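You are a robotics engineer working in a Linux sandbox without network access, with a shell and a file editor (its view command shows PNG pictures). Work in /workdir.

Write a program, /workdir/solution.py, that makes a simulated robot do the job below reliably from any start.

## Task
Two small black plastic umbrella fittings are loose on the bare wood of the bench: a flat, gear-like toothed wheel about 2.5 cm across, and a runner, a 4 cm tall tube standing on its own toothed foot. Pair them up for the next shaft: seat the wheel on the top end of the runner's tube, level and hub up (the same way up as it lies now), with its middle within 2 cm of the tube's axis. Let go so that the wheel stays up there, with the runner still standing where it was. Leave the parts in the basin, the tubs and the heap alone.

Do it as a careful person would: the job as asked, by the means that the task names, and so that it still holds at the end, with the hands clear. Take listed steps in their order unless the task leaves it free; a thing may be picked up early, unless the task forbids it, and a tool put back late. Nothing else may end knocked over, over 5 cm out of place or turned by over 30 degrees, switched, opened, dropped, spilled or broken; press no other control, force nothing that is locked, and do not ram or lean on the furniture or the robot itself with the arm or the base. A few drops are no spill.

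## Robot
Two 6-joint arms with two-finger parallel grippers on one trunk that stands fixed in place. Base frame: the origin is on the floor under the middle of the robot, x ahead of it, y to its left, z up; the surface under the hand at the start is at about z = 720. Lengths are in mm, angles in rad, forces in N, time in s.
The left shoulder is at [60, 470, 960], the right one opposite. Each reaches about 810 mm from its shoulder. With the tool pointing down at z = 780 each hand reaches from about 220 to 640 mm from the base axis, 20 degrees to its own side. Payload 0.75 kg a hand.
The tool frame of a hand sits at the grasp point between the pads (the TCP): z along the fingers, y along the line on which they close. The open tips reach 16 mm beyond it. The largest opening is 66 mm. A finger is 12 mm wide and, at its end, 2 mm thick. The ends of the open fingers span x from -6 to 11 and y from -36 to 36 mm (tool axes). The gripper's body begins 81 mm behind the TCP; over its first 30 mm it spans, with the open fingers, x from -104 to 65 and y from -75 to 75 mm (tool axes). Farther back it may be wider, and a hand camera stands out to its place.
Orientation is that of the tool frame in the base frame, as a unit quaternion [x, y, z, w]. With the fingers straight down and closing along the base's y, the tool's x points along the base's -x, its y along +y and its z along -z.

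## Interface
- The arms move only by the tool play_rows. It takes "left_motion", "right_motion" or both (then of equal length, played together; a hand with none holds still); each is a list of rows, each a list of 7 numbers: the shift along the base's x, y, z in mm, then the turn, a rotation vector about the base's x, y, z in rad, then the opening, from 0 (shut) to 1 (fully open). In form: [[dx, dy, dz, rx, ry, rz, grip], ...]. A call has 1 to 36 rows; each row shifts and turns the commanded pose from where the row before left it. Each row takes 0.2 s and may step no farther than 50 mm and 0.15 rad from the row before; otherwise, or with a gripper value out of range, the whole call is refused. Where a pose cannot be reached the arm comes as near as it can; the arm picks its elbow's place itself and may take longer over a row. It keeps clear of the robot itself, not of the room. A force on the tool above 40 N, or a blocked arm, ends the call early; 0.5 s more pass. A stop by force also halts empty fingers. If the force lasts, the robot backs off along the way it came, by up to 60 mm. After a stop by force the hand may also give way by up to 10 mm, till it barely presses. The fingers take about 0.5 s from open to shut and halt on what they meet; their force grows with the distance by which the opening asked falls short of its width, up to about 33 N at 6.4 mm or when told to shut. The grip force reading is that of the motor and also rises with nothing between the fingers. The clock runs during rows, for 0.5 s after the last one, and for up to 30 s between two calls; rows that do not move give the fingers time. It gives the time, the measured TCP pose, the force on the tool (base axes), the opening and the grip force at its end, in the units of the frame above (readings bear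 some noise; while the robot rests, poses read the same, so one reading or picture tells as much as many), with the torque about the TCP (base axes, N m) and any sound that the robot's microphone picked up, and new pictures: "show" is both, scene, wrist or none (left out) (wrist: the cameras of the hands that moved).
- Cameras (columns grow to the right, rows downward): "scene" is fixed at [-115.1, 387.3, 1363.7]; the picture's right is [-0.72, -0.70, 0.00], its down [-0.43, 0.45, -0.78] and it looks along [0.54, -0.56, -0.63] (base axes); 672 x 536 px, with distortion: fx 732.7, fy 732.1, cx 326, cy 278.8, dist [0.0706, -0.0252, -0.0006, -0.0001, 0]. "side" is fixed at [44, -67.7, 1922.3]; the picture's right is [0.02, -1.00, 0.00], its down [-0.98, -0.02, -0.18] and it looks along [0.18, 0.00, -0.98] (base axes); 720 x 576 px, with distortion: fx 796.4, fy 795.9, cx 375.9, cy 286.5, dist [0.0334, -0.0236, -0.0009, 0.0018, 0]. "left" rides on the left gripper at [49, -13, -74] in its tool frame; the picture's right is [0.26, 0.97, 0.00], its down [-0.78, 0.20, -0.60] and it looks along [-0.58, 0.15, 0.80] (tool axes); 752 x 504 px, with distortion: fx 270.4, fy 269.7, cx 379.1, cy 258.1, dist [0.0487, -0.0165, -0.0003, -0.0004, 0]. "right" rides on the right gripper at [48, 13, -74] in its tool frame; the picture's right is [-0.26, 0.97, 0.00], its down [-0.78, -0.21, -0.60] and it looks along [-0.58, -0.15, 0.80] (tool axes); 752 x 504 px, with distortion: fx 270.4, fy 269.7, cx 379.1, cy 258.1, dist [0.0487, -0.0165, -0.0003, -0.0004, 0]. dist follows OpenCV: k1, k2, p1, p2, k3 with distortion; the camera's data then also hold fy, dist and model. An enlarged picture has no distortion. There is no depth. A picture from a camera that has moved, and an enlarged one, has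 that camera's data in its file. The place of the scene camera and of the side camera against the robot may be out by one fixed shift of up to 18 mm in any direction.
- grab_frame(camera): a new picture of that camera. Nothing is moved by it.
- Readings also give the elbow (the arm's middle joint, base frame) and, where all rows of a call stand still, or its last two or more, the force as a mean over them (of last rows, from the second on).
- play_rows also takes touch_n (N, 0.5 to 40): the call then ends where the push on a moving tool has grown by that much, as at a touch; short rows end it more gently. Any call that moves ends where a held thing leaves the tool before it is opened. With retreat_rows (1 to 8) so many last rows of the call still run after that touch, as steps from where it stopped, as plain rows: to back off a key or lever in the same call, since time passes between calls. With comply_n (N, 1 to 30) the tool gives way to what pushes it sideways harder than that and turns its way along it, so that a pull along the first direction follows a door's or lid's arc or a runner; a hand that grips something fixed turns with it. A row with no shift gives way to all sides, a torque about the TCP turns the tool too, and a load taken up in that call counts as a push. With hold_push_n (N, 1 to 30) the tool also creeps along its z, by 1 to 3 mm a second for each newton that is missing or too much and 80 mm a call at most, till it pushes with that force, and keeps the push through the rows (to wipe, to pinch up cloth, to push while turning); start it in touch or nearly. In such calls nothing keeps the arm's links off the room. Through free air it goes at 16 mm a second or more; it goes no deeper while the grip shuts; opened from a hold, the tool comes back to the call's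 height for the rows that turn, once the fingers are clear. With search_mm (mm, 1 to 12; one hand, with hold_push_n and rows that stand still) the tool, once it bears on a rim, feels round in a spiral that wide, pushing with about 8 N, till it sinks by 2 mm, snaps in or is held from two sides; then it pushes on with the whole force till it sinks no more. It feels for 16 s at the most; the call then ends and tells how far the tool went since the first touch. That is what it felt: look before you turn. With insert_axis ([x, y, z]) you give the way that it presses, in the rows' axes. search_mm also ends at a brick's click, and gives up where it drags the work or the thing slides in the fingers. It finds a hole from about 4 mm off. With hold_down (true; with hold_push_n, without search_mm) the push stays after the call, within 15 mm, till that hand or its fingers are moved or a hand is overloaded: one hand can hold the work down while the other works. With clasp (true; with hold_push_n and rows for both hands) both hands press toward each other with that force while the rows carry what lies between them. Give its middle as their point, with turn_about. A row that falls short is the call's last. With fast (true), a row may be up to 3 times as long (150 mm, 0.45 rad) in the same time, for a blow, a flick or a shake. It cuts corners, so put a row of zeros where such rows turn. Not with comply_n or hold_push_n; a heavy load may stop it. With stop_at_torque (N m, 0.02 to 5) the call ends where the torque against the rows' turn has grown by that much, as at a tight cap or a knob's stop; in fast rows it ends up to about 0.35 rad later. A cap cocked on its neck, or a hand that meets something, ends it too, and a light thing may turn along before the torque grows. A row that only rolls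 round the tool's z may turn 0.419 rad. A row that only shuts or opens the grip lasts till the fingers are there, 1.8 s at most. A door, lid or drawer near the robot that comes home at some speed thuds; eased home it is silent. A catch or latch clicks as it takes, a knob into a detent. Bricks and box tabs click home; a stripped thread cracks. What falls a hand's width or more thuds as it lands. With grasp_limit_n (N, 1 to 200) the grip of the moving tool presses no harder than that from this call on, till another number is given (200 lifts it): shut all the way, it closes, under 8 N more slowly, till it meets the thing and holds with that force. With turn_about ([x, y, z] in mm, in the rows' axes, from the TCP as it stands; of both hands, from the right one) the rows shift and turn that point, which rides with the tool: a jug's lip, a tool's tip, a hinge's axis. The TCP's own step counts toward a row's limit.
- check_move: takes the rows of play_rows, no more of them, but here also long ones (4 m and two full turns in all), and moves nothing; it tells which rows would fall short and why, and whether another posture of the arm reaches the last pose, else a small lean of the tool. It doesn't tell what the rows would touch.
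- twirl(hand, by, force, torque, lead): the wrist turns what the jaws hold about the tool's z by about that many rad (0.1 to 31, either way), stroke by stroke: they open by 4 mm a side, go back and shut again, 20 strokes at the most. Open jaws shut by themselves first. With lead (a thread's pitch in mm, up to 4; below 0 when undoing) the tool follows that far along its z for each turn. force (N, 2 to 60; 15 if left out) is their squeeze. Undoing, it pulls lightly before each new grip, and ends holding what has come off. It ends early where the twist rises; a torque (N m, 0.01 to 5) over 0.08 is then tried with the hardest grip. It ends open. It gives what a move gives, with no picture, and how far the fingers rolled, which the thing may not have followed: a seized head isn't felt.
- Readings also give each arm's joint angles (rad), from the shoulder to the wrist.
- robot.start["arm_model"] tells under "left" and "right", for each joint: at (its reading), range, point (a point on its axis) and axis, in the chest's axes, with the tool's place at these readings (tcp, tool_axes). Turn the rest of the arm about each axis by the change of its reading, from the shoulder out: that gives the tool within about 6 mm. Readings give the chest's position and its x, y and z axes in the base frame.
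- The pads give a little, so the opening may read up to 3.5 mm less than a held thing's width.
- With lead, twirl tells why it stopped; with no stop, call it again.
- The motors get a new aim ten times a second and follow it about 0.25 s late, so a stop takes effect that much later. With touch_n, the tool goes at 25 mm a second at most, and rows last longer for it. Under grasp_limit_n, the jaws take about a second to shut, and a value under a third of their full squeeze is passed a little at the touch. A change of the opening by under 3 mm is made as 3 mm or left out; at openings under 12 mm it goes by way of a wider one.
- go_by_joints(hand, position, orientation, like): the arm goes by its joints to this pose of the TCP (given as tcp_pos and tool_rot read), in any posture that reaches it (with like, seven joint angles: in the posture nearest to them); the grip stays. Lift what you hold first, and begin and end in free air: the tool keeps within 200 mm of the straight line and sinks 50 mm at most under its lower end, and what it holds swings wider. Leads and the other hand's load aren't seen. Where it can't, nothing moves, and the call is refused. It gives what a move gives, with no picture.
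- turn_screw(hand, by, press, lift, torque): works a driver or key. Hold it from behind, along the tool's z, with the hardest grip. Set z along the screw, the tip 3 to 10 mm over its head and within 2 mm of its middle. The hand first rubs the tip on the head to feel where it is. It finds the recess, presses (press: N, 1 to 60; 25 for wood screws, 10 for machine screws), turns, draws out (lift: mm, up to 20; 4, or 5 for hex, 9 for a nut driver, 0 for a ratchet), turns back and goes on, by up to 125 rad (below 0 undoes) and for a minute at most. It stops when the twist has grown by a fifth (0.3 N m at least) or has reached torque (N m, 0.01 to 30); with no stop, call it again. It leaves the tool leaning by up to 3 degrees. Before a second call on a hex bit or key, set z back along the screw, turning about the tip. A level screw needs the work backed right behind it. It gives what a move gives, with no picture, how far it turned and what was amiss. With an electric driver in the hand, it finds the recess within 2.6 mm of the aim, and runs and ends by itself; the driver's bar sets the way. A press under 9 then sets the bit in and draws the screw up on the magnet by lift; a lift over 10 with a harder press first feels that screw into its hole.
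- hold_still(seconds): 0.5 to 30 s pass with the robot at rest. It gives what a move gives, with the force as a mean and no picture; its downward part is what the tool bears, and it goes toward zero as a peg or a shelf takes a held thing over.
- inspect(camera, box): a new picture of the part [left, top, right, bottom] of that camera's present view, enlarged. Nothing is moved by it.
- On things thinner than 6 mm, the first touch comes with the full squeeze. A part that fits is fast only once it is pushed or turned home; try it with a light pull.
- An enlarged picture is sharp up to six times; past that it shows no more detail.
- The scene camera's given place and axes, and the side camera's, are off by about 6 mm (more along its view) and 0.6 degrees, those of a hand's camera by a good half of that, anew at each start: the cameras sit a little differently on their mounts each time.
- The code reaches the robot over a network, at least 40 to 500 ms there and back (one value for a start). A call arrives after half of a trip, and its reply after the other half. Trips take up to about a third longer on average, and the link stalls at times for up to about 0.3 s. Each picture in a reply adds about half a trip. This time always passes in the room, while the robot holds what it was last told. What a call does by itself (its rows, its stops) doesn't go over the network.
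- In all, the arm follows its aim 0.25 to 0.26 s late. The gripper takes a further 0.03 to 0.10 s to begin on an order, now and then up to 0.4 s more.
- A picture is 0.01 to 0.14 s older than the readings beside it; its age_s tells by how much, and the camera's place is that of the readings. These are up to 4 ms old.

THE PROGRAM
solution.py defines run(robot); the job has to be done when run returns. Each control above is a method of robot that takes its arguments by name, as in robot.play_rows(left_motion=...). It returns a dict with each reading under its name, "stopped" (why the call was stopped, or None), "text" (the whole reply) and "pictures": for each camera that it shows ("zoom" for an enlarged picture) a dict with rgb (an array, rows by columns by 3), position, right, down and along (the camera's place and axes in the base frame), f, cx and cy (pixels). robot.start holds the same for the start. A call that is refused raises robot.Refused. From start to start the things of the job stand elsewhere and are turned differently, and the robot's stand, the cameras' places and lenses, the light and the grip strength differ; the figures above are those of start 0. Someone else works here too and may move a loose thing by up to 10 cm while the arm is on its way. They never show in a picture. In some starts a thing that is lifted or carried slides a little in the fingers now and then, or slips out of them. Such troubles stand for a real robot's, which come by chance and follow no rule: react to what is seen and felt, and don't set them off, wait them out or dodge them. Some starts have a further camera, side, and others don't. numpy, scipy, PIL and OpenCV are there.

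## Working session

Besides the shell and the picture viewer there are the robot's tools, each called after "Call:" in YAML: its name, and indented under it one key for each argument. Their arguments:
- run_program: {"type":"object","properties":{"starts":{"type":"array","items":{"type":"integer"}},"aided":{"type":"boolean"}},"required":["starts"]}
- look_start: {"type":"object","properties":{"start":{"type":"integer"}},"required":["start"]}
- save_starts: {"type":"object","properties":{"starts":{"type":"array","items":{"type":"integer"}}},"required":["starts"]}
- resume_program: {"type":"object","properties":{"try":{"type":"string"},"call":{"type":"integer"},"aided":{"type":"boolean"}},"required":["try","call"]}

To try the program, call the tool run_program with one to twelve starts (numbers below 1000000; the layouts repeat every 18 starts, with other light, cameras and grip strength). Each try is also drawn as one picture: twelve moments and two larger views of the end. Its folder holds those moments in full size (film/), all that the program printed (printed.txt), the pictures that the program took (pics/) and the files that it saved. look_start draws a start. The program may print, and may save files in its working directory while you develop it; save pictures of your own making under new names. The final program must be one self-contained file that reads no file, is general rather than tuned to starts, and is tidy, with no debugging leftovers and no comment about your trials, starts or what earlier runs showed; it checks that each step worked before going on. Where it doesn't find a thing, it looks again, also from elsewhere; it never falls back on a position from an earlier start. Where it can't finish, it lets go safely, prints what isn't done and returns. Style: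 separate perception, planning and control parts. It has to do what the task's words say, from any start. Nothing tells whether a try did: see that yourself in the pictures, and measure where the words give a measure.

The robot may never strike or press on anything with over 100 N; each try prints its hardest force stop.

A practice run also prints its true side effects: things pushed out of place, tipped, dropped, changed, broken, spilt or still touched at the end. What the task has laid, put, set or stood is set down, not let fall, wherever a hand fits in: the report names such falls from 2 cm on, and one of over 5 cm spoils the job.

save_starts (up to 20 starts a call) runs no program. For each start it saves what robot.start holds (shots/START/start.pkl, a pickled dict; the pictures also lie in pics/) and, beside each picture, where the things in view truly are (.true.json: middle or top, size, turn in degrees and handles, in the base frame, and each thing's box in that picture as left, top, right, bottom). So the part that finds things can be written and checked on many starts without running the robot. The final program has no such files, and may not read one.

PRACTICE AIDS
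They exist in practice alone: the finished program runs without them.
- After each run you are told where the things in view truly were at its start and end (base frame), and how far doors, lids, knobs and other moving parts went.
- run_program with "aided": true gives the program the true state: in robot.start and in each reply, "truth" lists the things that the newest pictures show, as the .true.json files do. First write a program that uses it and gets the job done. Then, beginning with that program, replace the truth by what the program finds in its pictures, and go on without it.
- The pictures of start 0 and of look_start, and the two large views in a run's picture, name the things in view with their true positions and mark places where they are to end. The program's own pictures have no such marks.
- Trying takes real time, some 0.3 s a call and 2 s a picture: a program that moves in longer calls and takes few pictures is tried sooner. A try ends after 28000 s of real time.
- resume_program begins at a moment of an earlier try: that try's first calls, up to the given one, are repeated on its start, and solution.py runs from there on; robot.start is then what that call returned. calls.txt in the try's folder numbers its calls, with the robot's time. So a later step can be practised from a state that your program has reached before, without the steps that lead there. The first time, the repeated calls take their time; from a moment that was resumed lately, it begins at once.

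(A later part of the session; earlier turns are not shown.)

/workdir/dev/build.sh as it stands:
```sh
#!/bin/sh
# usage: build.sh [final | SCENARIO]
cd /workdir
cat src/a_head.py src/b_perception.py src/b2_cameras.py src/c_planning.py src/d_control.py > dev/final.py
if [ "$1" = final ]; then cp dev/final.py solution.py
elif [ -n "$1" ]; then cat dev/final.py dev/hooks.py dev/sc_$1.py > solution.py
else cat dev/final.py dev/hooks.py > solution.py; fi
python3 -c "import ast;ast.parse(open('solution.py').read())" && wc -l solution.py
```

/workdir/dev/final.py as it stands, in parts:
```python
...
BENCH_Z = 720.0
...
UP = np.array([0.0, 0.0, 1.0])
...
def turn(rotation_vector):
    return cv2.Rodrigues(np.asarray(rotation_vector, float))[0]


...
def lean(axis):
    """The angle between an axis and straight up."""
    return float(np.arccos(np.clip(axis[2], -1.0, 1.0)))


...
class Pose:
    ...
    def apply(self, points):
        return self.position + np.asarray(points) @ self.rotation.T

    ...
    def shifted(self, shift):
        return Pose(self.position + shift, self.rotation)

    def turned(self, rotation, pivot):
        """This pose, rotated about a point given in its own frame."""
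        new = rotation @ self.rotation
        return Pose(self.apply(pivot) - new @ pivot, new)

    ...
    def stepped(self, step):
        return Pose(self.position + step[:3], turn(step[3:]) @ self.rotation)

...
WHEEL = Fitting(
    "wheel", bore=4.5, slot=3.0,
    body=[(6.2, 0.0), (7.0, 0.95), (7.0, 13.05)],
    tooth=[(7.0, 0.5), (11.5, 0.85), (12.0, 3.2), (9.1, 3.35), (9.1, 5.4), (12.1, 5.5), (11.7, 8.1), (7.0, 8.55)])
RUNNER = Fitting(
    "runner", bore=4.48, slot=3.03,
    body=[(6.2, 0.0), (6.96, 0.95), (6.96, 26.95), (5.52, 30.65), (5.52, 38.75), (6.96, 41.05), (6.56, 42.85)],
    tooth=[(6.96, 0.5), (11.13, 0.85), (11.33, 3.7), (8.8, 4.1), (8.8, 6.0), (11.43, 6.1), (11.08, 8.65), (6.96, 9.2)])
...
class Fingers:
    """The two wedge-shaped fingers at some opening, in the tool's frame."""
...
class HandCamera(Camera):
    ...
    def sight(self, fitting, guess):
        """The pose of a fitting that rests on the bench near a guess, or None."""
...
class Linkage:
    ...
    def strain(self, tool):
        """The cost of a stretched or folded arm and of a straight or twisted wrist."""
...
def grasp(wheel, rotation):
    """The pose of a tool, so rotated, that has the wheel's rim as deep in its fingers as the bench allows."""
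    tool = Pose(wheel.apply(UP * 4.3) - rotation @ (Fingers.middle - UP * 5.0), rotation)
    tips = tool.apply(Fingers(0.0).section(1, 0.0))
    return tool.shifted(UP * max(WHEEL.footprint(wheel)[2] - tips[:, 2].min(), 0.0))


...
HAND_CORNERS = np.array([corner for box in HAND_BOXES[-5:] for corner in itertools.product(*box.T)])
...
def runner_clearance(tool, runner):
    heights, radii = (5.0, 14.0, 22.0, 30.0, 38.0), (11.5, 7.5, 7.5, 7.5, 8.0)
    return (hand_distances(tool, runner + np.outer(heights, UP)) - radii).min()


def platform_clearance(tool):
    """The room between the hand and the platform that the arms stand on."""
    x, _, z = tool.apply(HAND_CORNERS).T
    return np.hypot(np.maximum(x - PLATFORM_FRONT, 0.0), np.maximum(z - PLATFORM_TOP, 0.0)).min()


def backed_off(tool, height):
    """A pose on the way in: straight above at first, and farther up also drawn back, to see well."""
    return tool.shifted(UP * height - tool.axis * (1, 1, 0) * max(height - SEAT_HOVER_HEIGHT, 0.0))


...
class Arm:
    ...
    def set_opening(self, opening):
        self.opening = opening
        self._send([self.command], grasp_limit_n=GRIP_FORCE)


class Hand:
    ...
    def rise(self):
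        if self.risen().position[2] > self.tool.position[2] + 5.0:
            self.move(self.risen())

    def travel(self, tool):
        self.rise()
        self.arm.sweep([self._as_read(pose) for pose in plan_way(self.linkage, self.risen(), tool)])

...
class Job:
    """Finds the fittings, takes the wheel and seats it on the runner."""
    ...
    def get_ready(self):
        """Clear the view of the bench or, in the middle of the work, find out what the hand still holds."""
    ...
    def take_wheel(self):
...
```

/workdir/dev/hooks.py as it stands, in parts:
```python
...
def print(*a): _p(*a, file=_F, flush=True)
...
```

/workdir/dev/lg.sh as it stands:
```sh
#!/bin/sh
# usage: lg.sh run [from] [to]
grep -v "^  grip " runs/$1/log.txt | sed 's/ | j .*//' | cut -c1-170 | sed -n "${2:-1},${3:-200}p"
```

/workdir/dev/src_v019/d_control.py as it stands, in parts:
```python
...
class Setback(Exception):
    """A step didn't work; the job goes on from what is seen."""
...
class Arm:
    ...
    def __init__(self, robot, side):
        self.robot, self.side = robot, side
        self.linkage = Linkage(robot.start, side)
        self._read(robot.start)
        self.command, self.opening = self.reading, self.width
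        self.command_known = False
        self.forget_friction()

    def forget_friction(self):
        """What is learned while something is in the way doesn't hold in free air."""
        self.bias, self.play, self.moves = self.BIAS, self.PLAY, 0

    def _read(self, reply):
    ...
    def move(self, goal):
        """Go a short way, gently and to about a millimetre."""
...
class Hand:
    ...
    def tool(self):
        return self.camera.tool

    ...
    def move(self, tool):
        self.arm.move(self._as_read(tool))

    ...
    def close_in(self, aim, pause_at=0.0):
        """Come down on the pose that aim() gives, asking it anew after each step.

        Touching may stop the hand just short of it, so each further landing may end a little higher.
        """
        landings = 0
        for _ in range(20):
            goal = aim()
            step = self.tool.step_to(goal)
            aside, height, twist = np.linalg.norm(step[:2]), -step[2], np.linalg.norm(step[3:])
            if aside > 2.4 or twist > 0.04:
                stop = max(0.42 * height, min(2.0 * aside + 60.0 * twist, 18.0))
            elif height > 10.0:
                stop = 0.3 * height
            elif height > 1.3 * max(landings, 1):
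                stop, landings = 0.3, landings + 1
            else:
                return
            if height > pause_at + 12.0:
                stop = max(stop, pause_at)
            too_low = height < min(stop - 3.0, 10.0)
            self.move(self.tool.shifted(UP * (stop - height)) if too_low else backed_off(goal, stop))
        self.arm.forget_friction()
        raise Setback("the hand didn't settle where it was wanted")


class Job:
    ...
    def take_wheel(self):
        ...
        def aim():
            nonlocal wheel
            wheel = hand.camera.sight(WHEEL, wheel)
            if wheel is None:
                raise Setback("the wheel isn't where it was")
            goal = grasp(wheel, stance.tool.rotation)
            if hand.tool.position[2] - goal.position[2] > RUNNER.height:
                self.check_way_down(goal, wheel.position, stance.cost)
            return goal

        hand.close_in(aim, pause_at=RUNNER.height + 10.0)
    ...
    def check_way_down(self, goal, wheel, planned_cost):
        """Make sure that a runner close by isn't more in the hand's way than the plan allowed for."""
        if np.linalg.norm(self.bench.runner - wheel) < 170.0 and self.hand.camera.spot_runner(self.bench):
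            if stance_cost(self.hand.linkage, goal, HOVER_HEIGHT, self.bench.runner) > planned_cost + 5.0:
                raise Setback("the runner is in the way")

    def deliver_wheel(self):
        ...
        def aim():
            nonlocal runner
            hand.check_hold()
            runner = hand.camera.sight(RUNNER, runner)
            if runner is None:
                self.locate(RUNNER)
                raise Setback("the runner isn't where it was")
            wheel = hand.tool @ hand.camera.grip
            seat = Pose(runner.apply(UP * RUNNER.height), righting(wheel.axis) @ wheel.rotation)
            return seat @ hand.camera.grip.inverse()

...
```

```bash
cd /workdir; python3 - <<'EOF'
p='src/d_control.py'; s=open(p).read()
def rep(a,b):
    global s
    assert s.count(a)==1,(a,s.count(a)); s=s.replace(a,b)
rep('''        self.command, self.opening = self.reading, self.width
        self.command_known = False
        self.forget_friction()

    def forget_friction(self):
        """What is learned while something is in the way doesn't hold in free air."""
        self.bias, self.play, self.moves = self.BIAS, self.PLAY, 0
''','''        self.command, self.opening = self.reading, self.width
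        self.start_afresh()

    def start_afresh(self):
        """Once the arm has been held back, neither its command nor the friction learned can be trusted."""
        self.command_known = False
        self.bias, self.play, self.moves = self.BIAS, self.PLAY, 0
''')
rep('''                self.forget_friction()
                self.command, self.command_known = self.reading.stepped(self.jacobian @ self.bias), False
''','''                self.start_afresh()
                self.command = self.reading.stepped(self.jacobian @ self.bias)
''')
rep('''            goal = aim()
            step''','''            goal = aim()
            if self.linkage.strain(goal) == np.inf:
                raise Setback("the arm can't reach the place in this stance")
            step''')
rep('''            self.move(self.tool.shifted(UP * (stop - height)) if too_low else backed_off(goal, stop))
        self.arm.forget_friction()
''','''            stage = self.tool.shifted(UP * (stop - height)) if too_low else backed_off(goal, stop)
            self.move(stage)
            if np.linalg.norm(self.tool.position - stage.position) > 15.0:
                break
        self.arm.start_afresh()
''')
rep('''            wheel = hand.camera.sight(WHEEL, wheel)
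            if wheel is None:
                raise Setback("the wheel isn't where it was")
            goal = grasp(wheel, stance.tool.rotation)
            if hand.tool.position[2] - goal.position[2] > RUNNER.height:
                self.check_way_down(goal, wheel.position, stance.cost)
            return goal
''','''            before, wheel = wheel, hand.camera.sight(WHEEL, wheel)
            if wheel is None:
                raise Setback("the wheel isn't where it was")
            goal = grasp(wheel, stance.tool.rotation)
            if hand.tool.position[2] - goal.position[2] > RUNNER.height:
                self.check_way_down(goal, wheel.position, stance.cost)
            elif np.linalg.norm(wheel.position - before.position) > 12.0:
                raise Setback("the wheel has moved away under the hand")
            return goal
''')
rep('''                raise Setback("the runner isn't where it was")
''','''                raise Setback("the runner isn't where it was")
            self.bench.runner = runner.position
''')
open(p,'w').write(s)
EOF
grep -n "forget_friction" src/* dev/hooks.py; for r in 021_start57 021_start62 021_start63 021_start65; do echo $r; dev/lg.sh $r 1 60 | grep -B9 -A3 "Trying" | cut -c1-120; done
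```

```text
021_start57
  [7] fit_e wheel q 0.07 at [356.  130.1 699. ] d [ -4.2 -12.2 -21. ] lean 0.1 px/mm 8.7 0.1s
  [8] find_ wheel q 0.21 at [341.5 145.3 708.6] d [-18.8   3.1 -11.4] lean 1.7 px/mm 9.5 0.2s
  [9] find_ wheel q 0.61 at [341.8 148.1 715.2] d [-18.5   5.9  -4.8] lean 0.2 px/mm 4.1 0.3s
  [10] fit_e wheel q 0.44 at [342.1 149.3 726.1] d [0.4 1.2 1.8] lean 178.4 px/mm 4.3 0.0s
  [11] fit_e runner q 0.28 at [343.7 153.2 722.3] d [1.9 5.1 7. ] lean 0.5 px/mm 4.3 0.1s
 move [-18.5  -6.3 -42.7] [-0.6 -1.  -0.1] -> miss [ 1.2 -0.9  2.3] [-0.  -0.4 -0.2]
  [12] fit_e wheel q 0.00 at [336.2 126.7 689.5] d [ -5.2 -21.4 -25.9] lean 0.1 px/mm 8.1 0.1s
  [13] find_ wheel q 0.00 at [341.3 148.1 715.3] d [0. 0. 0.] lean 0.0 px/mm 10.1 0.1s
  [14] find_ wheel q 0.00 at [341.3 148.1 715.3] d [0. 0. 0.] lean 0.0 px/mm 4.2 0.1s
Trying again: the wheel isn't where it was.
 move [ 0.   0.  17.1] [0. 0. 0.] -> miss [-0.4 -1.1  3.9] [-0.3 -0.2 -0. ]
  [15] find_ runner q 0.44 at [492.6  -8.5 716.1] d [ 2.5 -5.6 -3.9] lean 1.1 px/mm 4.5 0.3s
  [16] find_ wheel q 0.19 at [501.3  -1.5 715.8] d [11.2  1.4 -4.2] lean 0.1 px/mm 4.6 0.2s
021_start62
  [9] find_ wheel q 0.49 at [406.4  34.3 723.1] d [ 10.2 -17.1   3.1] lean 3.0 px/mm 3.8 0.3s
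  [10] fit_e wheel q 0.38 at [405.9  35.6 733.3] d [-0.3  0.9  1.2] lean 175.4 px/mm 4.0 0.0s
  [11] fit_e runner q 0.25 at [404.8  38.9 729.4] d [-1.5  4.6  6.3] lean 5.1 px/mm 4.0 0.1s
  [12] find_ runner q 0.20 at [246.8  58.8 732.9] d [10.2  6.6 12.9] lean 0.3 px/mm 5.7 0.2s
  [13] find_ runner q 0.24 at [402.2  44.7 728.6] d [-1.8  3.4  8.6] lean 0.9 px/mm 5.3 0.2s
 move [ 10.5 -22.7 -33.3] [-3.4 -1.8 -0.2] -> miss [-0.1 -0.1 -0.8] [ 0.1 -0.1  0.2]
  [14] fit_e wheel q 0.02 at [402.8  41.4 723. ] d [-1.2  2.2  1.9] lean 0.3 px/mm 10.3 0.1s
  [15] find_ wheel q 0.00 at [404.   39.2 721.1] d [0. 0. 0.] lean 0.0 px/mm 10.1 0.1s
  [16] find_ wheel q 0.04 at [401.5  78.  715.9] d [-2.5 38.7 -5.3] lean 0.3 px/mm 5.2 0.2s
Trying again: the wheel isn't where it was.
 move [ 0.   0.  15.4] [ 0.  0. -0.] -> miss [ 1.7 -1.2  2.8] [-0.3 -0.2  0.1]
  [17] find_ runner q 0.25 at [336.9  20.9 727.4] d [1.7 5.4 7.4] lean 2.0 px/mm 4.9 0.3s
  [18] find_ wheel q 0.53 at [335.   16.6 722. ] d [-0.3  1.1  2. ] lean 0.4 px/mm 4.7 0.2s
021_start63
plan left tilt 6 cost 0.1 swivel -0 [519.1 179.8 720. ] lean 0 lt 6 [ 541.6 -204.5  720. ] clutter 0
 sweep left to [516.8 181.3 806.7] n 15 miss [-2.8  0.8 20.9] [0.6 0.7 0.2]
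 calib True [-0.9 -0.9 -5.1] [-0.1 -0.  -0.2]
 grip call 11 t 17.7 [(35.3, 0.1), (65.9, 0.1)]
  [7] fit_e wheel q 0.54 at [521.6 181.  719.2] d [ 2.5  1.2 -0.8] lean 4.6 px/mm 8.9 0.1s
 move [ 10.7   8.1 -37.8] [-4.6  1.2  0.2] -> miss [-0.6 -1.6 -1.5] [-0.1 -0.1 -0.1]
  [8] fit_e wheel q 0.01 at [527.5 188.5 717.2] d [ 2.2 -0.3 -2.5] lean 0.1 px/mm 9.8 0.1s
  [9] find_ wheel q 0.00 at [525.3 188.9 719.8] d [0. 0. 0.] lean 0.0 px/mm 10.0 0.1s
  [10] find_ wheel q 0.02 at [557.1 200.9 690.7] d [ 31.9  12.  -29. ] lean 0.2 px/mm 3.2 0.2s
Trying again: the wheel isn't where it was.
 move [ 0.   0.  18.4] [-0. -0. -0.] -> miss [ 3.7 -2.   3.4] [-0.1  0.  -0.1]
  [11] find_ runner q 0.22 at [504.4 265.3 688.6] d [  3.2   7.4 -31.4] lean 3.8 px/mm 4.3 0.3s
  [12] find_ wheel q 0.53 at [500.7 257.8 720.6] d [-0.5 -0.2  0.6] lean 0.5 px/mm 5.1 0.2s
021_start65
  [7] fit_e wheel q 0.03 at [343.  180.7 712.5] d [ 4.6  9.7 -7.5] lean 1.0 px/mm 9.0 0.1s
  [8] find_ wheel q 0.00 at [338.4 171.  720. ] d [0. 0. 0.] lean 0.0 px/mm 9.6 0.1s
  [9] find_ wheel q 0.52 at [348.7 200.4 719.4] d [10.3 29.4 -0.6] lean 4.3 px/mm 3.6 0.3s
  [10] fit_e wheel q 0.39 at [348.2 199.1 729.7] d [-0.7 -0.6  1.3] lean 175.2 px/mm 3.7 0.1s
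  [11] fit_e runner q 0.25 at [344.3 196.5 727.1] d [-4.4 -3.9  7.7] lean 4.8 px/mm 3.8 0.1s
 move [ 20.4  20.5 -41.8] [3.9 1.  0.2] -> miss [ 0.2  1.2 -0.6] [-0.1  0.  -0.2]
  [12] fit_e wheel q 0.01 at [344.2 185.8 736.3] d [-7.2 -6.7 18.3] lean 0.1 px/mm 11.6 0.1s
  [13] find_ wheel q 0.00 at [351.4 192.4 718. ] d [0. 0. 0.] lean 0.0 px/mm 10.0 0.1s
  [14] find_ wheel q 0.02 at [354.5 182.  760.2] d [  3.  -10.5  42.2] lean 0.3 px/mm 5.2 0.2s
Trying again: the wheel isn't where it was.
 move [ 0.   0.  18.3] [-0.  0. -0.] -> miss [ 1.9 -3.2  2.6] [-0.5 -0.4  0.3]
  [15] find_ runner q 0.24 at [407.5 259.3 724.2] d [-4.7 -4.   4.2] lean 0.8 px/mm 4.7 0.3s
  [16] find_ wheel q 0.53 at [412.6 264.3 718.7] d [ 0.3  1.  -1.3] lean 0.3 px/mm 4.5 0.2s
```

```bash
cd /workdir; cat > dev/sc_drop.py <<'EOF'


# ---- scenario: let the wheel fall once, somewhere on the way to the runner ----
_do0 = Job.do
def _do(self):
    rng = np.random.default_rng(int(abs(self.hands['left'].arm.reading.position[0]) * 10) + 2)
    self.get_ready()
    for _ in range(3):
        try: self.take_wheel(); break
        except Setback as s: print('setback', s); self.get_ready()
    hand = self.hand; hand.rise()
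    here = hand.tool
    for _ in range(200):
        share = rng.uniform(0.0, 0.9)
        to = here.shifted((self.bench.runner - here.position) * (1, 1, 0) * share + UP * rng.uniform(0, 15))
        tip = rng.choice([-1, 1]) * rng.uniform(0.4, 0.9)
        to = to.turned(turn(-to.rotation[:, 1] * tip), Fingers.middle)
        if (hand.linkage.strain(to) < 10 and platform_clearance(to) > 25 and runner_clearance(to, self.bench.runner) > 20
                and to.apply(HAND_CORNERS)[:, 2].min() > BENCH_Z + 50 and np.linalg.norm((to.apply(Fingers.middle) - self.bench.runner)[:2]) > 45):
            try: hand.travel(to)
            except Setback as s: print('setback', s)
            break
    print('DROP at', hand.tool.position, 'lean %.0f' % np.degrees(lean((hand.tool @ hand.camera.grip).axis)))
    hand.arm.set_opening(40.0)
    _do0(self)
Job.do = _do
EOF
dev/build.sh drop
```

```text
1500 solution.py
```

Call:
run_program:
  starts: [2,5,7,10,15,16]
  aided: true

```text
start 2: the program ran to its end; ended at 233 s after 131 calls; force stops 0; side effects: none; picture: runs/022_start2/film.png
truly, at the start (base frame, mm): fallen notch middle [454.0, 1.0, 726.0], turned 168.0 degrees; upright runner in the heap middle [488.0, -56.0, 742.0], turned 125.0 degrees; spare end of the long tie wire middle [525.0, -246.0, 720.0], turned to -0.0 degrees (shut -130.0, open 130.0); spare end of the long tie wire middle [525.0, -229.0, 720.0], turned to 0.0 degrees (shut -130.0, open 130.0); stretcher middle [528.0, -61.0, 721.0], turned to 0.0 degrees (shut 0.0, open 165.0); stretcher middle [546.0, -65.0, 721.0], turned to 0.0 degrees (shut 0.0, open 165.0); stretcher middle [562.0, -69.0, 721.0], turned to 0.0 degrees (shut 0.0, open 165.0); stretcher middle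 [580.0, -61.0, 721.0], turned to 0.0 degrees (shut 0.0, open 165.0); stretcher middle [596.0, -65.0, 721.0], turned to 0.0 degrees (shut 0.0, open 165.0); stretcher middle [614.0, -69.0, 721.0], turned to 0.0 degrees (shut 0.0, open 165.0); stretcher middle [630.0, -61.0, 721.0], turned to 0.0 degrees (shut 0.0, open 165.0); handle of the blue end nippers middle [554.0, -493.0, 725.0], turned to 15.0 degrees (shut 0.0, open 15.0); stretcher middle [648.0, -65.0, 721.0], turned to 0.0 degrees (shut 0.0, open 165.0); white tub middle [750.0, -310.0, 753.0], turned -90.0 degrees; blue end nippers middle [572.0, -500.0, 725.0], turned -118.0 degrees; umbrella rib middle [525.0, 84.0, 721.0], turned -90.0 degrees
truly, at the end (base frame, mm): fallen notch middle [488.0, -57.0, 770.0], turned 170.0 degrees; upright runner in the heap middle [488.0, -56.0, 742.0], turned 125.0 degrees; handle of the blue end nippers middle [554.0, -493.0, 725.0], turned to 15.0 degrees (shut 0.0, open 15.0); blue end nippers middle [572.0, -500.0, 725.0], turned -118.0 degrees; threaded umbrella rib middle [337.0, 672.0, 722.0], turned 95.0 degrees; threaded umbrella rib middle [332.0, 672.0, 722.0], turned 95.0 degrees; threaded umbrella rib middle [327.0, 671.0, 722.0], turned 95.0 degrees; threaded umbrella rib middle [322.0, 671.0, 722.0], turned 95.0 degrees; threaded umbrella rib middle [317.0, 670.0, 722.0], turned 95.0 degrees; threaded umbrella rib middle [313.0, 670.0, 722.0], turned 95.0 degrees; threaded umbrella rib middle [308.0, 669.0, 722.0], turned 95.0 degrees; threaded umbrella rib middle [303.0, 669.0, 722.0], turned 95.0 degrees; umbrella handle middle [687.0, 341.0, 732.0], turned -177.0 degrees; green tub middle [720.0, -440.0, 753.0], turned -90.0 degrees; yellow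 tub middle [720.0, -570.0, 753.0], turned -90.0 degrees; umbrella rib middle [525.0, 84.0, 721.0], turned -90.0 degrees
truly, parts that move: spare end of the long tie wire turns from -130 (shut) to 130 (open) degrees: -0 at the start, -0 to -0 on the way, -0 at the end; spare end of the long tie wire turns from -130 (shut) to 130 (open) degrees: 0 at the start, 0 to 0 on the way, 0 at the end; stretcher turns from 0 (shut) to 165 (open) degrees: 0 at the start, 0 to 0 on the way, 0 at the end; stretcher turns from 0 (shut) to 165 (open) degrees: 0 at the start, 0 to 0 on the way, 0 at the end; stretcher turns from 0 (shut) to 165 (open) degrees: 0 at the start, 0 to 0 on the way, 0 at the end; stretcher turns from 0 (shut) to 165 (open) degrees: 0 at the start, 0 to 0 on the way, 0 at the end; stretcher turns from 0 (shut) to 165 (open) degrees: 0 at the start, 0 to 0 on the way, 0 at the end; stretcher turns from 0 (shut) to 165 (open) degrees: 0 at the start, 0 to 0 on the way, 0 at the end
 [411.1 -31.7 733.1] lean 180 lt -130 [496.1 -80.8 716.2] clutter 0
lay right tilt 40 cost 26.5 swivel -43 [ 427.8 -369.1  731.6] lean 90
plan right tilt 42 cost 0.5 swivel -31 [ 413.6 -378.9  731.5] lean 90 lt -48 [482.6 -60.  720. ] clutter 0
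lay right tilt 34 cost 2.7 swivel -60 [ 385.8 -146.7  722.9] lean 17
plan right tilt 18 cost 0.6 swivel -60 [ 378.5 -150.7  726.8] lean 0 lt 18 [482.6 -60.  720. ] clutter 0
 seated? True [-1.2 -0.8  0.3] 0.2 deg q 0.55 (flip 0.34) 0.51
 seated? True [-2.1 -0.7 -0.6] 0.4 deg q 0.56 (flip 0.38) 0.47
The wheel is seated on the runner.
calls 131 time 232.1

start 5: the program ran to its end; ended at 227 s after 163 calls; force stops 1, the hardest at 40 N; side effects: none; picture: runs/022_start5/film.png
truly, at the start (base frame, mm): fallen notch middle [434.0, 4.0, 726.0], turned -102.0 degrees; upright runner in the heap middle [392.0, -170.0, 742.0], turned 122.0 degrees; umbrella rib middle [575.0, 84.0, 721.0], turned -90.0 degrees; umbrella rib middle [593.0, 80.0, 721.0], turned -90.0 degrees; umbrella rib middle [609.0, 76.0, 721.0], turned -90.0 degrees; stretcher middle [578.0, -61.0, 721.0], turned to 0.0 degrees (shut 0.0, open 165.0); umbrella rib middle [627.0, 84.0, 721.0], turned -90.0 degrees; stretcher middle [596.0, -65.0, 721.0], turned to 0.0 degrees (shut 0.0, open 165.0); umbrella rib middle [643.0, 80.0, 721.0], turned -90.0 degrees; stretcher middle [612.0, -69.0, 721.0], turned to 0.0 degrees (shut 0.0, open 165.0); umbrella rib middle [661.0, 76.0, 721.0], turned -90.0 degrees; stretcher middle [630.0, -61.0, 721.0], turned to 0.0 degrees (shut 0.0, open 165.0); umbrella rib middle [677.0, 84.0, 721.0], turned -90.0 degrees; stretcher middle [646.0, -65.0, 721.0], turned to 0.0 degrees (shut 0.0, open 165.0); handle of the blue end nippers middle [604.0, -493.0, 725.0], turned to 15.0 degrees (shut 0.0, open 15.0); umbrella rib middle [695.0, 80.0, 721.0], turned -90.0 degrees
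truly, at the end (base frame, mm): fallen notch middle [392.0, -171.0, 770.0], turned 72.0 degrees; upright runner in the heap middle [392.0, -170.0, 742.0], turned 122.0 degrees; handle of the blue end nippers middle [604.0, -493.0, 725.0], turned to 15.0 degrees (shut 0.0, open 15.0); blue end nippers middle [622.0, -500.0, 725.0], turned -118.0 degrees; green tub middle [770.0, -440.0, 753.0], turned -90.0 degrees
truly, parts that move: stretcher turns from 0 (shut) to 165 (open) degrees: 0 at the start, 0 to 0 on the way, 0 at the end; stretcher turns from 0 (shut) to 165 (open) degrees: 0 at the start, 0 to 0 on the way, 0 at the end; stretcher turns from 0 (shut) to 165 (open) degrees: 0 at the start, 0 to 0 on the way, 0 at the end; stretcher turns from 0 (shut) to 165 (open) degrees: 0 at the start, 0 to 0 on the way, 0 at the end; stretcher turns from 0 (shut) to 165 (open) degrees: 0 at the start, 0 to 0 on the way, 0 at the end; handle of the blue end nippers turns from 0 (shut) to 15 (open) degrees: 15 at the start, 15 to 15 on the way, 15 at the end; spare end of the tie wire of the set turns from -130 (shut) to 130 (open) degrees: -0 at the start, -0 to -0 on the way, -0 at the end; spare end of the tie wire of the set turns from -130 (shut) to 130 (open) degrees: -0 at the start, -0 to -0 on the way, -0 at the end
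ool passed its limit at 40 N (the readings are from after the stop); the commanded pose is now the measured one
Trying again: the right arm was stopped: stopped in row 4 (right hand): the force on the tool passed its limit at 40 N (the readings are from after the stop); the commanded pose is now the measured one.
plan right tilt 18 cost 0.4 swivel -0 [352.   44.6 714.9] lean 0 lt 18 [ 397.1 -172.   725.4] clutter 0
 seated? True [-1.1 -0.5 -0. ] 0.2 deg q 0.61 (flip 0.43) 0.55
 seated? True [-1.3 -0.6 -1.7] 0.6 deg q 0.58 (flip 0.45) 0.51
The wheel is seated on the runner.
calls 163 time 226.5

start 7: the program ran to its end; ended at 83 s after 61 calls; force stops 0; side effects: fallen notch0 tipped; fallen notch0 is still touched; picture: runs/022_start7/film.png
truly, at the start (base frame, mm): fallen notch middle [338.0, 82.0, 726.0], turned -60.0 degrees; upright runner in the heap middle [411.0, -251.0, 742.0], turned -64.0 degrees; umbrella rib middle [475.0, 33.0, 721.0], turned -90.0 degrees; umbrella rib middle [493.0, 29.0, 721.0], turned -90.0 degrees; umbrella rib middle [509.0, 25.0, 721.0], turned -90.0 degrees; umbrella rib middle [527.0, 33.0, 721.0], turned -90.0 degrees; umbrella rib middle [543.0, 29.0, 721.0], turned -90.0 degrees; white tub middle [700.0, -360.0, 753.0], turned -90.0 degrees; handle of the blue end nippers middle [504.0, -543.0, 725.0], turned to 15.0 degrees (shut 0.0, open 15.0); umbrella rib middle [561.0, 25.0, 721.0], turned -90.0 degrees; stretcher middle [512.0, -119.0, 721.0], turned to 0.0 degrees (shut 0.0, open 165.0); green tub middle [670.0, -490.0, 753.0], turned -90.0 degrees; stretcher middle [478.0, -111.0, 721.0], turned to 0.0 degrees (shut 0.0, open 165.0); blue end nippers middle [522.0, -550.0, 725.0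], turned -118.0 degrees; stretcher middle [496.0, -115.0, 721.0], turned to 0.0 degrees (shut 0.0, open 165.0); umbrella rib middle [577.0, 33.0, 721.0], turned -90.0 degrees
truly, at the end (base frame, mm): fallen notch middle [399.0, -130.0, 727.0], turned -10.0 degrees; upright runner in the heap middle [411.0, -251.0, 742.0], turned -64.0 degrees; stretcher middle [478.0, -111.0, 721.0], turned to 0.0 degrees (shut 0.0, open 165.0); stretcher middle [496.0, -115.0, 721.0], turned to 0.0 degrees (shut 0.0, open 165.0); stretcher middle [512.0, -119.0, 721.0], turned to 0.0 degrees (shut 0.0, open 165.0); stretcher middle [530.0, -111.0, 721.0], turned to 0.0 degrees (shut 0.0, open 165.0); stretcher middle [546.0, -115.0, 721.0], turned to 0.0 degrees (shut 0.0, open 165.0); spare end of the long tie wire middle [475.0, -279.0, 720.0], turned to 0.0 degrees (shut -130.0, open 130.0); stretcher middle [564.0, -119.0, 721.0], turned to 0.0 degrees (shut 0.0, open 165.0); spare end of the long tie wire middle [495.0, -279.0, 720.0], turned to 0.0 degrees (shut -130.0, open 130.0); umbrella rib middle [475.0, 33.0, 721.0], turned -90.0 degrees; stretcher middle [580.0, -111.0, 721.0], turned to 0.0 degrees (shut 0.0, open 165.0); umbrella rib middle [493.0, 29.0, 721.0], turned -90.0 degrees; spare end of the long tie wire middle [515.0, -279.0, 720.0], turned to 0.0 degrees (shut -130.0, open 130.0); spare end of the long tie wire middle [495.0, -296.0, 720.0], turned to -0.0 degrees (shut -130.0, open 130.0); umbrella rib middle [509.0, 25.0, 721.0], turned -90.0 degrees
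truly, parts that move: handle of the blue end nippers turns from 0 (shut) to 15 (open) degrees: 15 at the start, 15 to 15 on the way, 15 at the end; stretcher turns from 0 (shut) to 165 (open) degrees: 0 at the start, 0 to 0 on the way, 0 at the end; stretcher turns from 0 (shut) to 165 (open) degrees: 0 at the start, 0 to 0 on the way, 0 at the end; stretcher turns from 0 (shut) to 165 (open) degrees: 0 at the start, 0 to 0 on the way, 0 at the end; stretcher turns from 0 (shut) to 165 (open) degrees: 0 at the start, 0 to 0 on the way, 0 at the end; stretcher turns from 0 (shut) to 165 (open) degrees: 0 at the start, 0 to 0 on the way, 0 at the end; spare end of the tie wire of the set turns from -130 (shut) to 130 (open) degrees: -0 at the start, -0 to -0 on the way, -0 at the end; spare end of the tie wire of the set turns from -130 (shut) to 130 (open) degrees: -0 at the start, -0 to -0 on the way, -0 at the end
plan right tilt 24 cost 0.7 swivel -0 [335.1  80.6 720. ] lean 0 lt 24 [ 413.3 -253.4  720. ] clutter 0
setback the wheel isn't where it was
plan right tilt 30 cost 3.8 swivel -0 [421.   88.6 716.2] lean 0 lt 30 [ 413.3 -253.4  720. ] clutter 0
DROP at [ 413.9 -108.5  814.5] lean 31
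plan right tilt 50 cost 3.9 swivel -15 [ 399.1 -128.7  729.3] lean 180 lt -130 [ 413.3 -253.4  720. ] clutter 0
The hand couldn't withdraw: there is no free place for the wheel.
Not done: the wheel isn't seated on the runner, as there is no free place for the wheel.
calls 61 time 79.5

start 10: the program ran to its end; ended at 252 s after 132 calls; force stops 0; side effects: fallen notch0 tipped; fallen notch0 was dropped, not set down; picture: runs/022_start10/film.png
truly, at the start (base frame, mm): fallen notch middle [338.0, 159.0, 726.0], turned -178.0 degrees; upright runner in the heap middle [336.0, -41.0, 742.0], turned -137.0 degrees; spare end of the tie wire of the set middle [402.0, 410.0, 721.0], turned 5.0 degrees; stretcher middle [528.0, -61.0, 721.0], turned to 0.0 degrees (shut 0.0, open 165.0); stretcher middle [546.0, -65.0, 721.0], turned to 0.0 degrees (shut 0.0, open 165.0); stretcher middle [562.0, -69.0, 721.0], turned to 0.0 degrees (shut 0.0, open 165.0); umbrella rib middle [525.0, 83.0, 721.0], turned -90.0 degrees; stretcher middle [580.0, -61.0, 721.0], turned to 0.0 degrees (shut 0.0, open 165.0); umbrella handle middle [687.0, 340.0, 732.0], turned -177.0 degrees; umbrella rib middle [543.0, 79.0, 721.0], turned -90.0 degrees; stretcher middle [596.0, -65.0, 721.0], turned to 0.0 degrees (shut 0.0, open 165.0); umbrella rib middle [559.0, 75.0, 721.0], turned -90.0 degrees; stretcher middle [614.0, -69.0, 721.0], turned to 0.0 degrees (shut 0.0, open 165.0); umbrella rib middle [577.0, 83.0, 721.0], turned -90.0 degrees; stretcher middle [630.0, -61.0, 721.0], turned to 0.0 degrees (shut 0.0, open 165.0); umbrella rib middle [593.0, 79.0, 721.0], turned -90.0 degrees
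truly, at the end (base frame, mm): fallen notch middle [102.0, -142.0, 52.0], turned 26.0 degrees; upright runner in the heap middle [336.0, -41.0, 742.0], turned -137.0 degrees; handle of the blue end nippers middle [554.0, -493.0, 725.0], turned to 15.0 degrees (shut 0.0, open 15.0); blue end nippers middle [572.0, -500.0, 725.0], turned -118.0 degrees; threaded umbrella rib middle [337.0, 672.0, 722.0], turned 95.0 degrees; threaded umbrella rib middle [332.0, 671.0, 722.0], turned 95.0 degrees; threaded umbrella rib middle [327.0, 671.0, 722.0], turned 95.0 degrees; threaded umbrella rib middle [323.0, 671.0, 722.0], turned 95.0 degrees; threaded umbrella rib middle [318.0, 670.0, 722.0], turned 95.0 degrees; threaded umbrella rib middle [313.0, 670.0, 722.0], turned 95.0 degrees; threaded umbrella rib middle [308.0, 669.0, 722.0], turned 95.0 degrees; threaded umbrella rib middle [303.0, 669.0, 722.0], turned 95.0 degrees; umbrella handle middle [687.0, 340.0, 732.0], turned -177.0 degrees; green tub middle [720.0, -440.0, 753.0], turned -90.0 degrees; yellow tub middle [720.0, -570.0, 753.0], turned -90.0 degrees; umbrella rib middle [525.0, 83.0, 721.0], turned -90.0 degrees
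truly, parts that move: stretcher turns from 0 (shut) to 165 (open) degrees: 0 at the start, 0 to 0 on the way, 0 at the end; stretcher turns from 0 (shut) to 165 (open) degrees: 0 at the start, 0 to 0 on the way, 0 at the end; stretcher turns from 0 (shut) to 165 (open) degrees: 0 at the start, 0 to 0 on the way, 0 at the end; stretcher turns from 0 (shut) to 165 (open) degrees: 0 at the start, 0 to 0 on the way, 0 at the end; stretcher turns from 0 (shut) to 165 (open) degrees: 0 at the start, 0 to 0 on the way, 0 at the end; stretcher turns from 0 (shut) to 165 (open) degrees: 0 at the start, 0 to 0 on the way, 0 at the end; stretcher turns from 0 (shut) to 165 (open) degrees: 0 at the start, 0 to 0 on the way, 0 at the end; handle of the blue end nippers turns from 0 (shut) to 15 (open) degrees: 15 at the start, 15 to 15 on the way, 15 at the end
plan left tilt 18 cost 0.7 swivel 60 [353.4 156.  720. ] lean 0 lt 18 [351.7 -47.8 720. ] clutter 0
setback the wheel isn't where it was
plan left tilt 18 cost 0.9 swivel -75 [297.  148.8 720. ] lean 0 lt 18 [351.7 -47.8 720. ] clutter 0
DROP at [339.3  19.3 825.6] lean 46
Not done: the wheel isn't seated on the runner, as the wheel wasn't found.
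calls 132 time 252.2

start 15: the program ran to its end; ended at 223 s after 146 calls; force stops 1, the hardest at 40 N; side effects: none; picture: runs/022_start15/film.png
truly, at the start (base frame, mm): fallen notch middle [304.0, -101.0, 726.0], turned 64.0 degrees; upright runner in the heap middle [338.0, -154.0, 742.0], turned 139.0 degrees; spare end of the long tie wire middle [477.0, -411.0, 720.0], turned -89.0 degrees; spare end of the long tie wire middle [475.0, -314.0, 720.0], turned 91.0 degrees; spare end of the long tie wire middle [475.0, -296.0, 720.0], turned to -0.0 degrees (shut -130.0, open 130.0); spare end of the long tie wire middle [475.0, -279.0, 720.0], turned to 0.0 degrees (shut -130.0, open 130.0); umbrella rib middle [475.0, 33.0, 721.0], turned -90.0 degrees; handle of the blue end nippers middle [504.0, -543.0, 725.0], turned to 15.0 degrees (shut 0.0, open 15.0); umbrella rib middle [493.0, 29.0, 721.0], turned -90.0 degrees; stretcher middle [478.0, -111.0, 721.0], turned to 0.0 degrees (shut 0.0, open 165.0); blue end nippers middle [522.0, -550.0, 725.0], turned -118.0 degrees; umbrella rib middle [509.0, 25.0, 721.0], turned -90.0 degrees; stretcher middle [496.0, -115.0, 721.0], turned to 0.0 degrees (shut 0.0, open 165.0); umbrella rib middle [527.0, 33.0, 721.0], turned -90.0 degrees; stretcher middle [512.0, -119.0, 721.0], turned to 0.0 degrees (shut 0.0, open 165.0); green tub middle [670.0, -490.0, 753.0], turned -90.0 degrees
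truly, at the end (base frame, mm): fallen notch middle [338.0, -156.0, 770.0], turned -110.0 degrees; upright runner in the heap middle [338.0, -154.0, 742.0], turned 139.0 degrees; spare end of the tie wire of the set middle [256.0, 352.0, 721.0], turned -175.0 degrees; spare end of the tie wire of the set middle [239.0, 350.0, 721.0], turned to -0.0 degrees (shut -130.0, open 130.0); handle of the blue end nippers middle [504.0, -543.0, 725.0], turned to 15.0 degrees (shut 0.0, open 15.0); spare end of the tie wire of the set middle [223.0, 349.0, 721.0], turned to -0.0 degrees (shut -130.0, open 130.0); blue end nippers middle [522.0, -550.0, 725.0], turned -118.0 degrees; threaded umbrella rib middle [287.0, 622.0, 722.0], turned 95.0 degrees; threaded umbrella rib middle [282.0, 621.0, 722.0], turned 95.0 degrees; threaded umbrella rib middle [277.0, 621.0, 722.0], turned 95.0 degrees; threaded umbrella rib middle [273.0, 621.0, 722.0], turned 95.0 degrees; threaded umbrella rib middle [268.0, 620.0, 722.0], turned 95.0 degrees; threaded umbrella rib middle [263.0, 620.0, 722.0], turned 95.0 degrees; threaded umbrella rib middle [258.0, 619.0, 722.0], turned 95.0 degrees; threaded umbrella rib middle [253.0, 619.0, 722.0], turned 95.0 degrees; green tub middle [670.0, -490.0, 753.0], turned -90.0 degrees
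truly, parts that move: spare end of the long tie wire turns from -130 (shut) to 130 (open) degrees: -0 at the start, -0 to -0 on the way, -0 at the end; spare end of the long tie wire turns from -130 (shut) to 130 (open) degrees: 0 at the start, 0 to 0 on the way, 0 at the end; handle of the blue end nippers turns from 0 (shut) to 15 (open) degrees: 15 at the start, 15 to 15 on the way, 15 at the end; stretcher turns from 0 (shut) to 165 (open) degrees: 0 at the start, 0 to 0 on the way, 0 at the end; stretcher turns from 0 (shut) to 165 (open) degrees: 0 at the start, 0 to 0 on the way, 0 at the end; stretcher turns from 0 (shut) to 165 (open) degrees: 0 at the start, 0 to 0 on the way, 0 at the end; stretcher turns from 0 (shut) to 165 (open) degrees: 0 at the start, 0 to 0 on the way, 0 at the end; stretcher turns from 0 (shut) to 165 (open) degrees: 0 at the start, 0 to 0 on the way, 0 at the end
 tool passed its limit at 40 N (the readings are from after the stop); the commanded pose is now the measured one
Trying again: the left arm was stopped: stopped in row 1 (left hand): the force on the tool passed its limit at 40 N (the readings are from after the stop); the commanded pose is now the measured one.
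plan right tilt 18 cost 0.5 swivel 15 [306.8  67.9 716.5] lean 0 lt 18 [ 346.8 -154.7  724.4] clutter 0
 seated? True [-0.4 -1.4 -0.2] 0.1 deg q 0.59 (flip 0.41) 0.54
 seated? True [-1.3 -0.7 -0.3] 0.3 deg q 0.52 (flip 0.33) 0.45
The wheel is seated on the runner.
calls 146 time 222.3

start 16: the program ran to its end; ended at 81 s after 63 calls; force stops 0; side effects: none; picture: runs/022_start16/film.png
truly, at the start (base frame, mm): fallen notch middle [372.0, -25.0, 726.0], turned -59.0 degrees; upright runner in the heap middle [503.0, -149.0, 742.0], turned 97.0 degrees; umbrella rib middle [525.0, 133.0, 721.0], turned -90.0 degrees; umbrella rib middle [543.0, 129.0, 721.0], turned -90.0 degrees; umbrella rib middle [559.0, 125.0, 721.0], turned -90.0 degrees; stretcher middle [528.0, -11.0, 721.0], turned to 0.0 degrees (shut 0.0, open 165.0); umbrella rib middle [577.0, 133.0, 721.0], turned -90.0 degrees; stretcher middle [546.0, -15.0, 721.0], turned to 0.0 degrees (shut 0.0, open 165.0); umbrella rib middle [593.0, 129.0, 721.0], turned -90.0 degrees; stretcher middle [562.0, -19.0, 721.0], turned to 0.0 degrees (shut 0.0, open 165.0); umbrella rib middle [611.0, 125.0, 721.0], turned -90.0 degrees; stretcher middle [580.0, -11.0, 721.0], turned to 0.0 degrees (shut 0.0, open 165.0); stretcher middle [596.0, -15.0, 721.0], turned to 0.0 degrees (shut 0.0, open 165.0); umbrella rib middle [627.0, 133.0, 721.0], turned -90.0 degrees; stretcher middle [614.0, -19.0, 721.0], turned to 0.0 degrees (shut 0.0, open 165.0); umbrella rib middle [645.0, 129.0, 721.0], turned -90.0 degrees
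truly, at the end (base frame, mm): fallen notch middle [502.0, -150.0, 770.0], turned -40.0 degrees; upright runner in the heap middle [503.0, -149.0, 742.0], turned 97.0 degrees; spare end of the tie wire of the set middle [306.0, 452.0, 721.0], turned -175.0 degrees; handle of the blue end nippers middle [554.0, -443.0, 725.0], turned to 15.0 degrees (shut 0.0, open 15.0); blue end nippers middle [572.0, -450.0, 725.0], turned -118.0 degrees; long tie wire middle [526.0, -229.0, 720.0], turned to 0.0 degrees (shut -130.0, open 130.0); long tie wire middle [526.0, -225.0, 720.0], turned to -0.0 degrees (shut -130.0, open 130.0); spare end of the long tie wire middle [526.0, -214.0, 720.0], turned 91.0 degrees; spare end of the long tie wire middle [546.0, -214.0, 720.0], turned 91.0 degrees; spare end of the long tie wire middle [525.0, -196.0, 720.0], turned to -0.0 degrees (shut -130.0, open 130.0); spare end of the long tie wire middle [545.0, -196.0, 720.0], turned to -0.0 degrees (shut -130.0, open 130.0); spare end of the long tie wire middle [525.0, -179.0, 720.0], turned to 0.0 degrees (shut -130.0, open 130.0); spare end of the long tie wire middle [565.0, -196.0, 720.0], turned to -0.0 degrees (shut -130.0, open 130.0); spare end of the long tie wire middle [545.0, -179.0, 720.0], turned to 0.0 degrees (shut -130.0, open 130.0); spare end of the long tie wire middle [565.0, -179.0, 720.0], turned to 0.0 degrees (shut -130.0, open 130.0); umbrella handle middle [687.0, 390.0, 732.0], turned -177.0 degrees
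truly, parts that move: stretcher turns from 0 (shut) to 165 (open) degrees: 0 at the start, 0 to 0 on the way, 0 at the end; stretcher turns from 0 (shut) to 165 (open) degrees: 0 at the start, 0 to 0 on the way, 0 at the end; stretcher turns from 0 (shut) to 165 (open) degrees: 0 at the start, 0 to 0 on the way, 0 at the end; stretcher turns from 0 (shut) to 165 (open) degrees: 0 at the start, 0 to 0 on the way, 0 at the end; stretcher turns from 0 (shut) to 165 (open) degrees: 0 at the start, 0 to 0 on the way, 0 at the end; stretcher turns from 0 (shut) to 165 (open) degrees: 0 at the start, 0 to 0 on the way, 0 at the end; handle of the blue end nippers turns from 0 (shut) to 15 (open) degrees: 15 at the start, 15 to 15 on the way, 15 at the end; spare end of the long tie wire turns from -130 (shut) to 130 (open) degrees: -0 at the start, -0 to -0 on the way, -0 at the end
plan right tilt 18 cost 0.1 swivel 30 [375.7 -20.5 720. ] lean 0 lt 18 [ 507.6 -143.4  720. ] clutter 0
DROP at [410.3 -56.  827.4] lean 25
plan right tilt 18 cost 0.3 swivel -30 [408.5 -68.  717.7] lean 0 lt 18 [ 507.6 -143.4  720. ] clutter 0
 seated? True [-0.9 -0.6  0.3] 0.4 deg q 0.55 (flip 0.40) 0.51
 seated? True [ 0.1 -0.2 -1.2] 0.1 deg q 0.55 (flip 0.38) 0.49
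The wheel is seated on the runner.
calls 63 time 80.7
```

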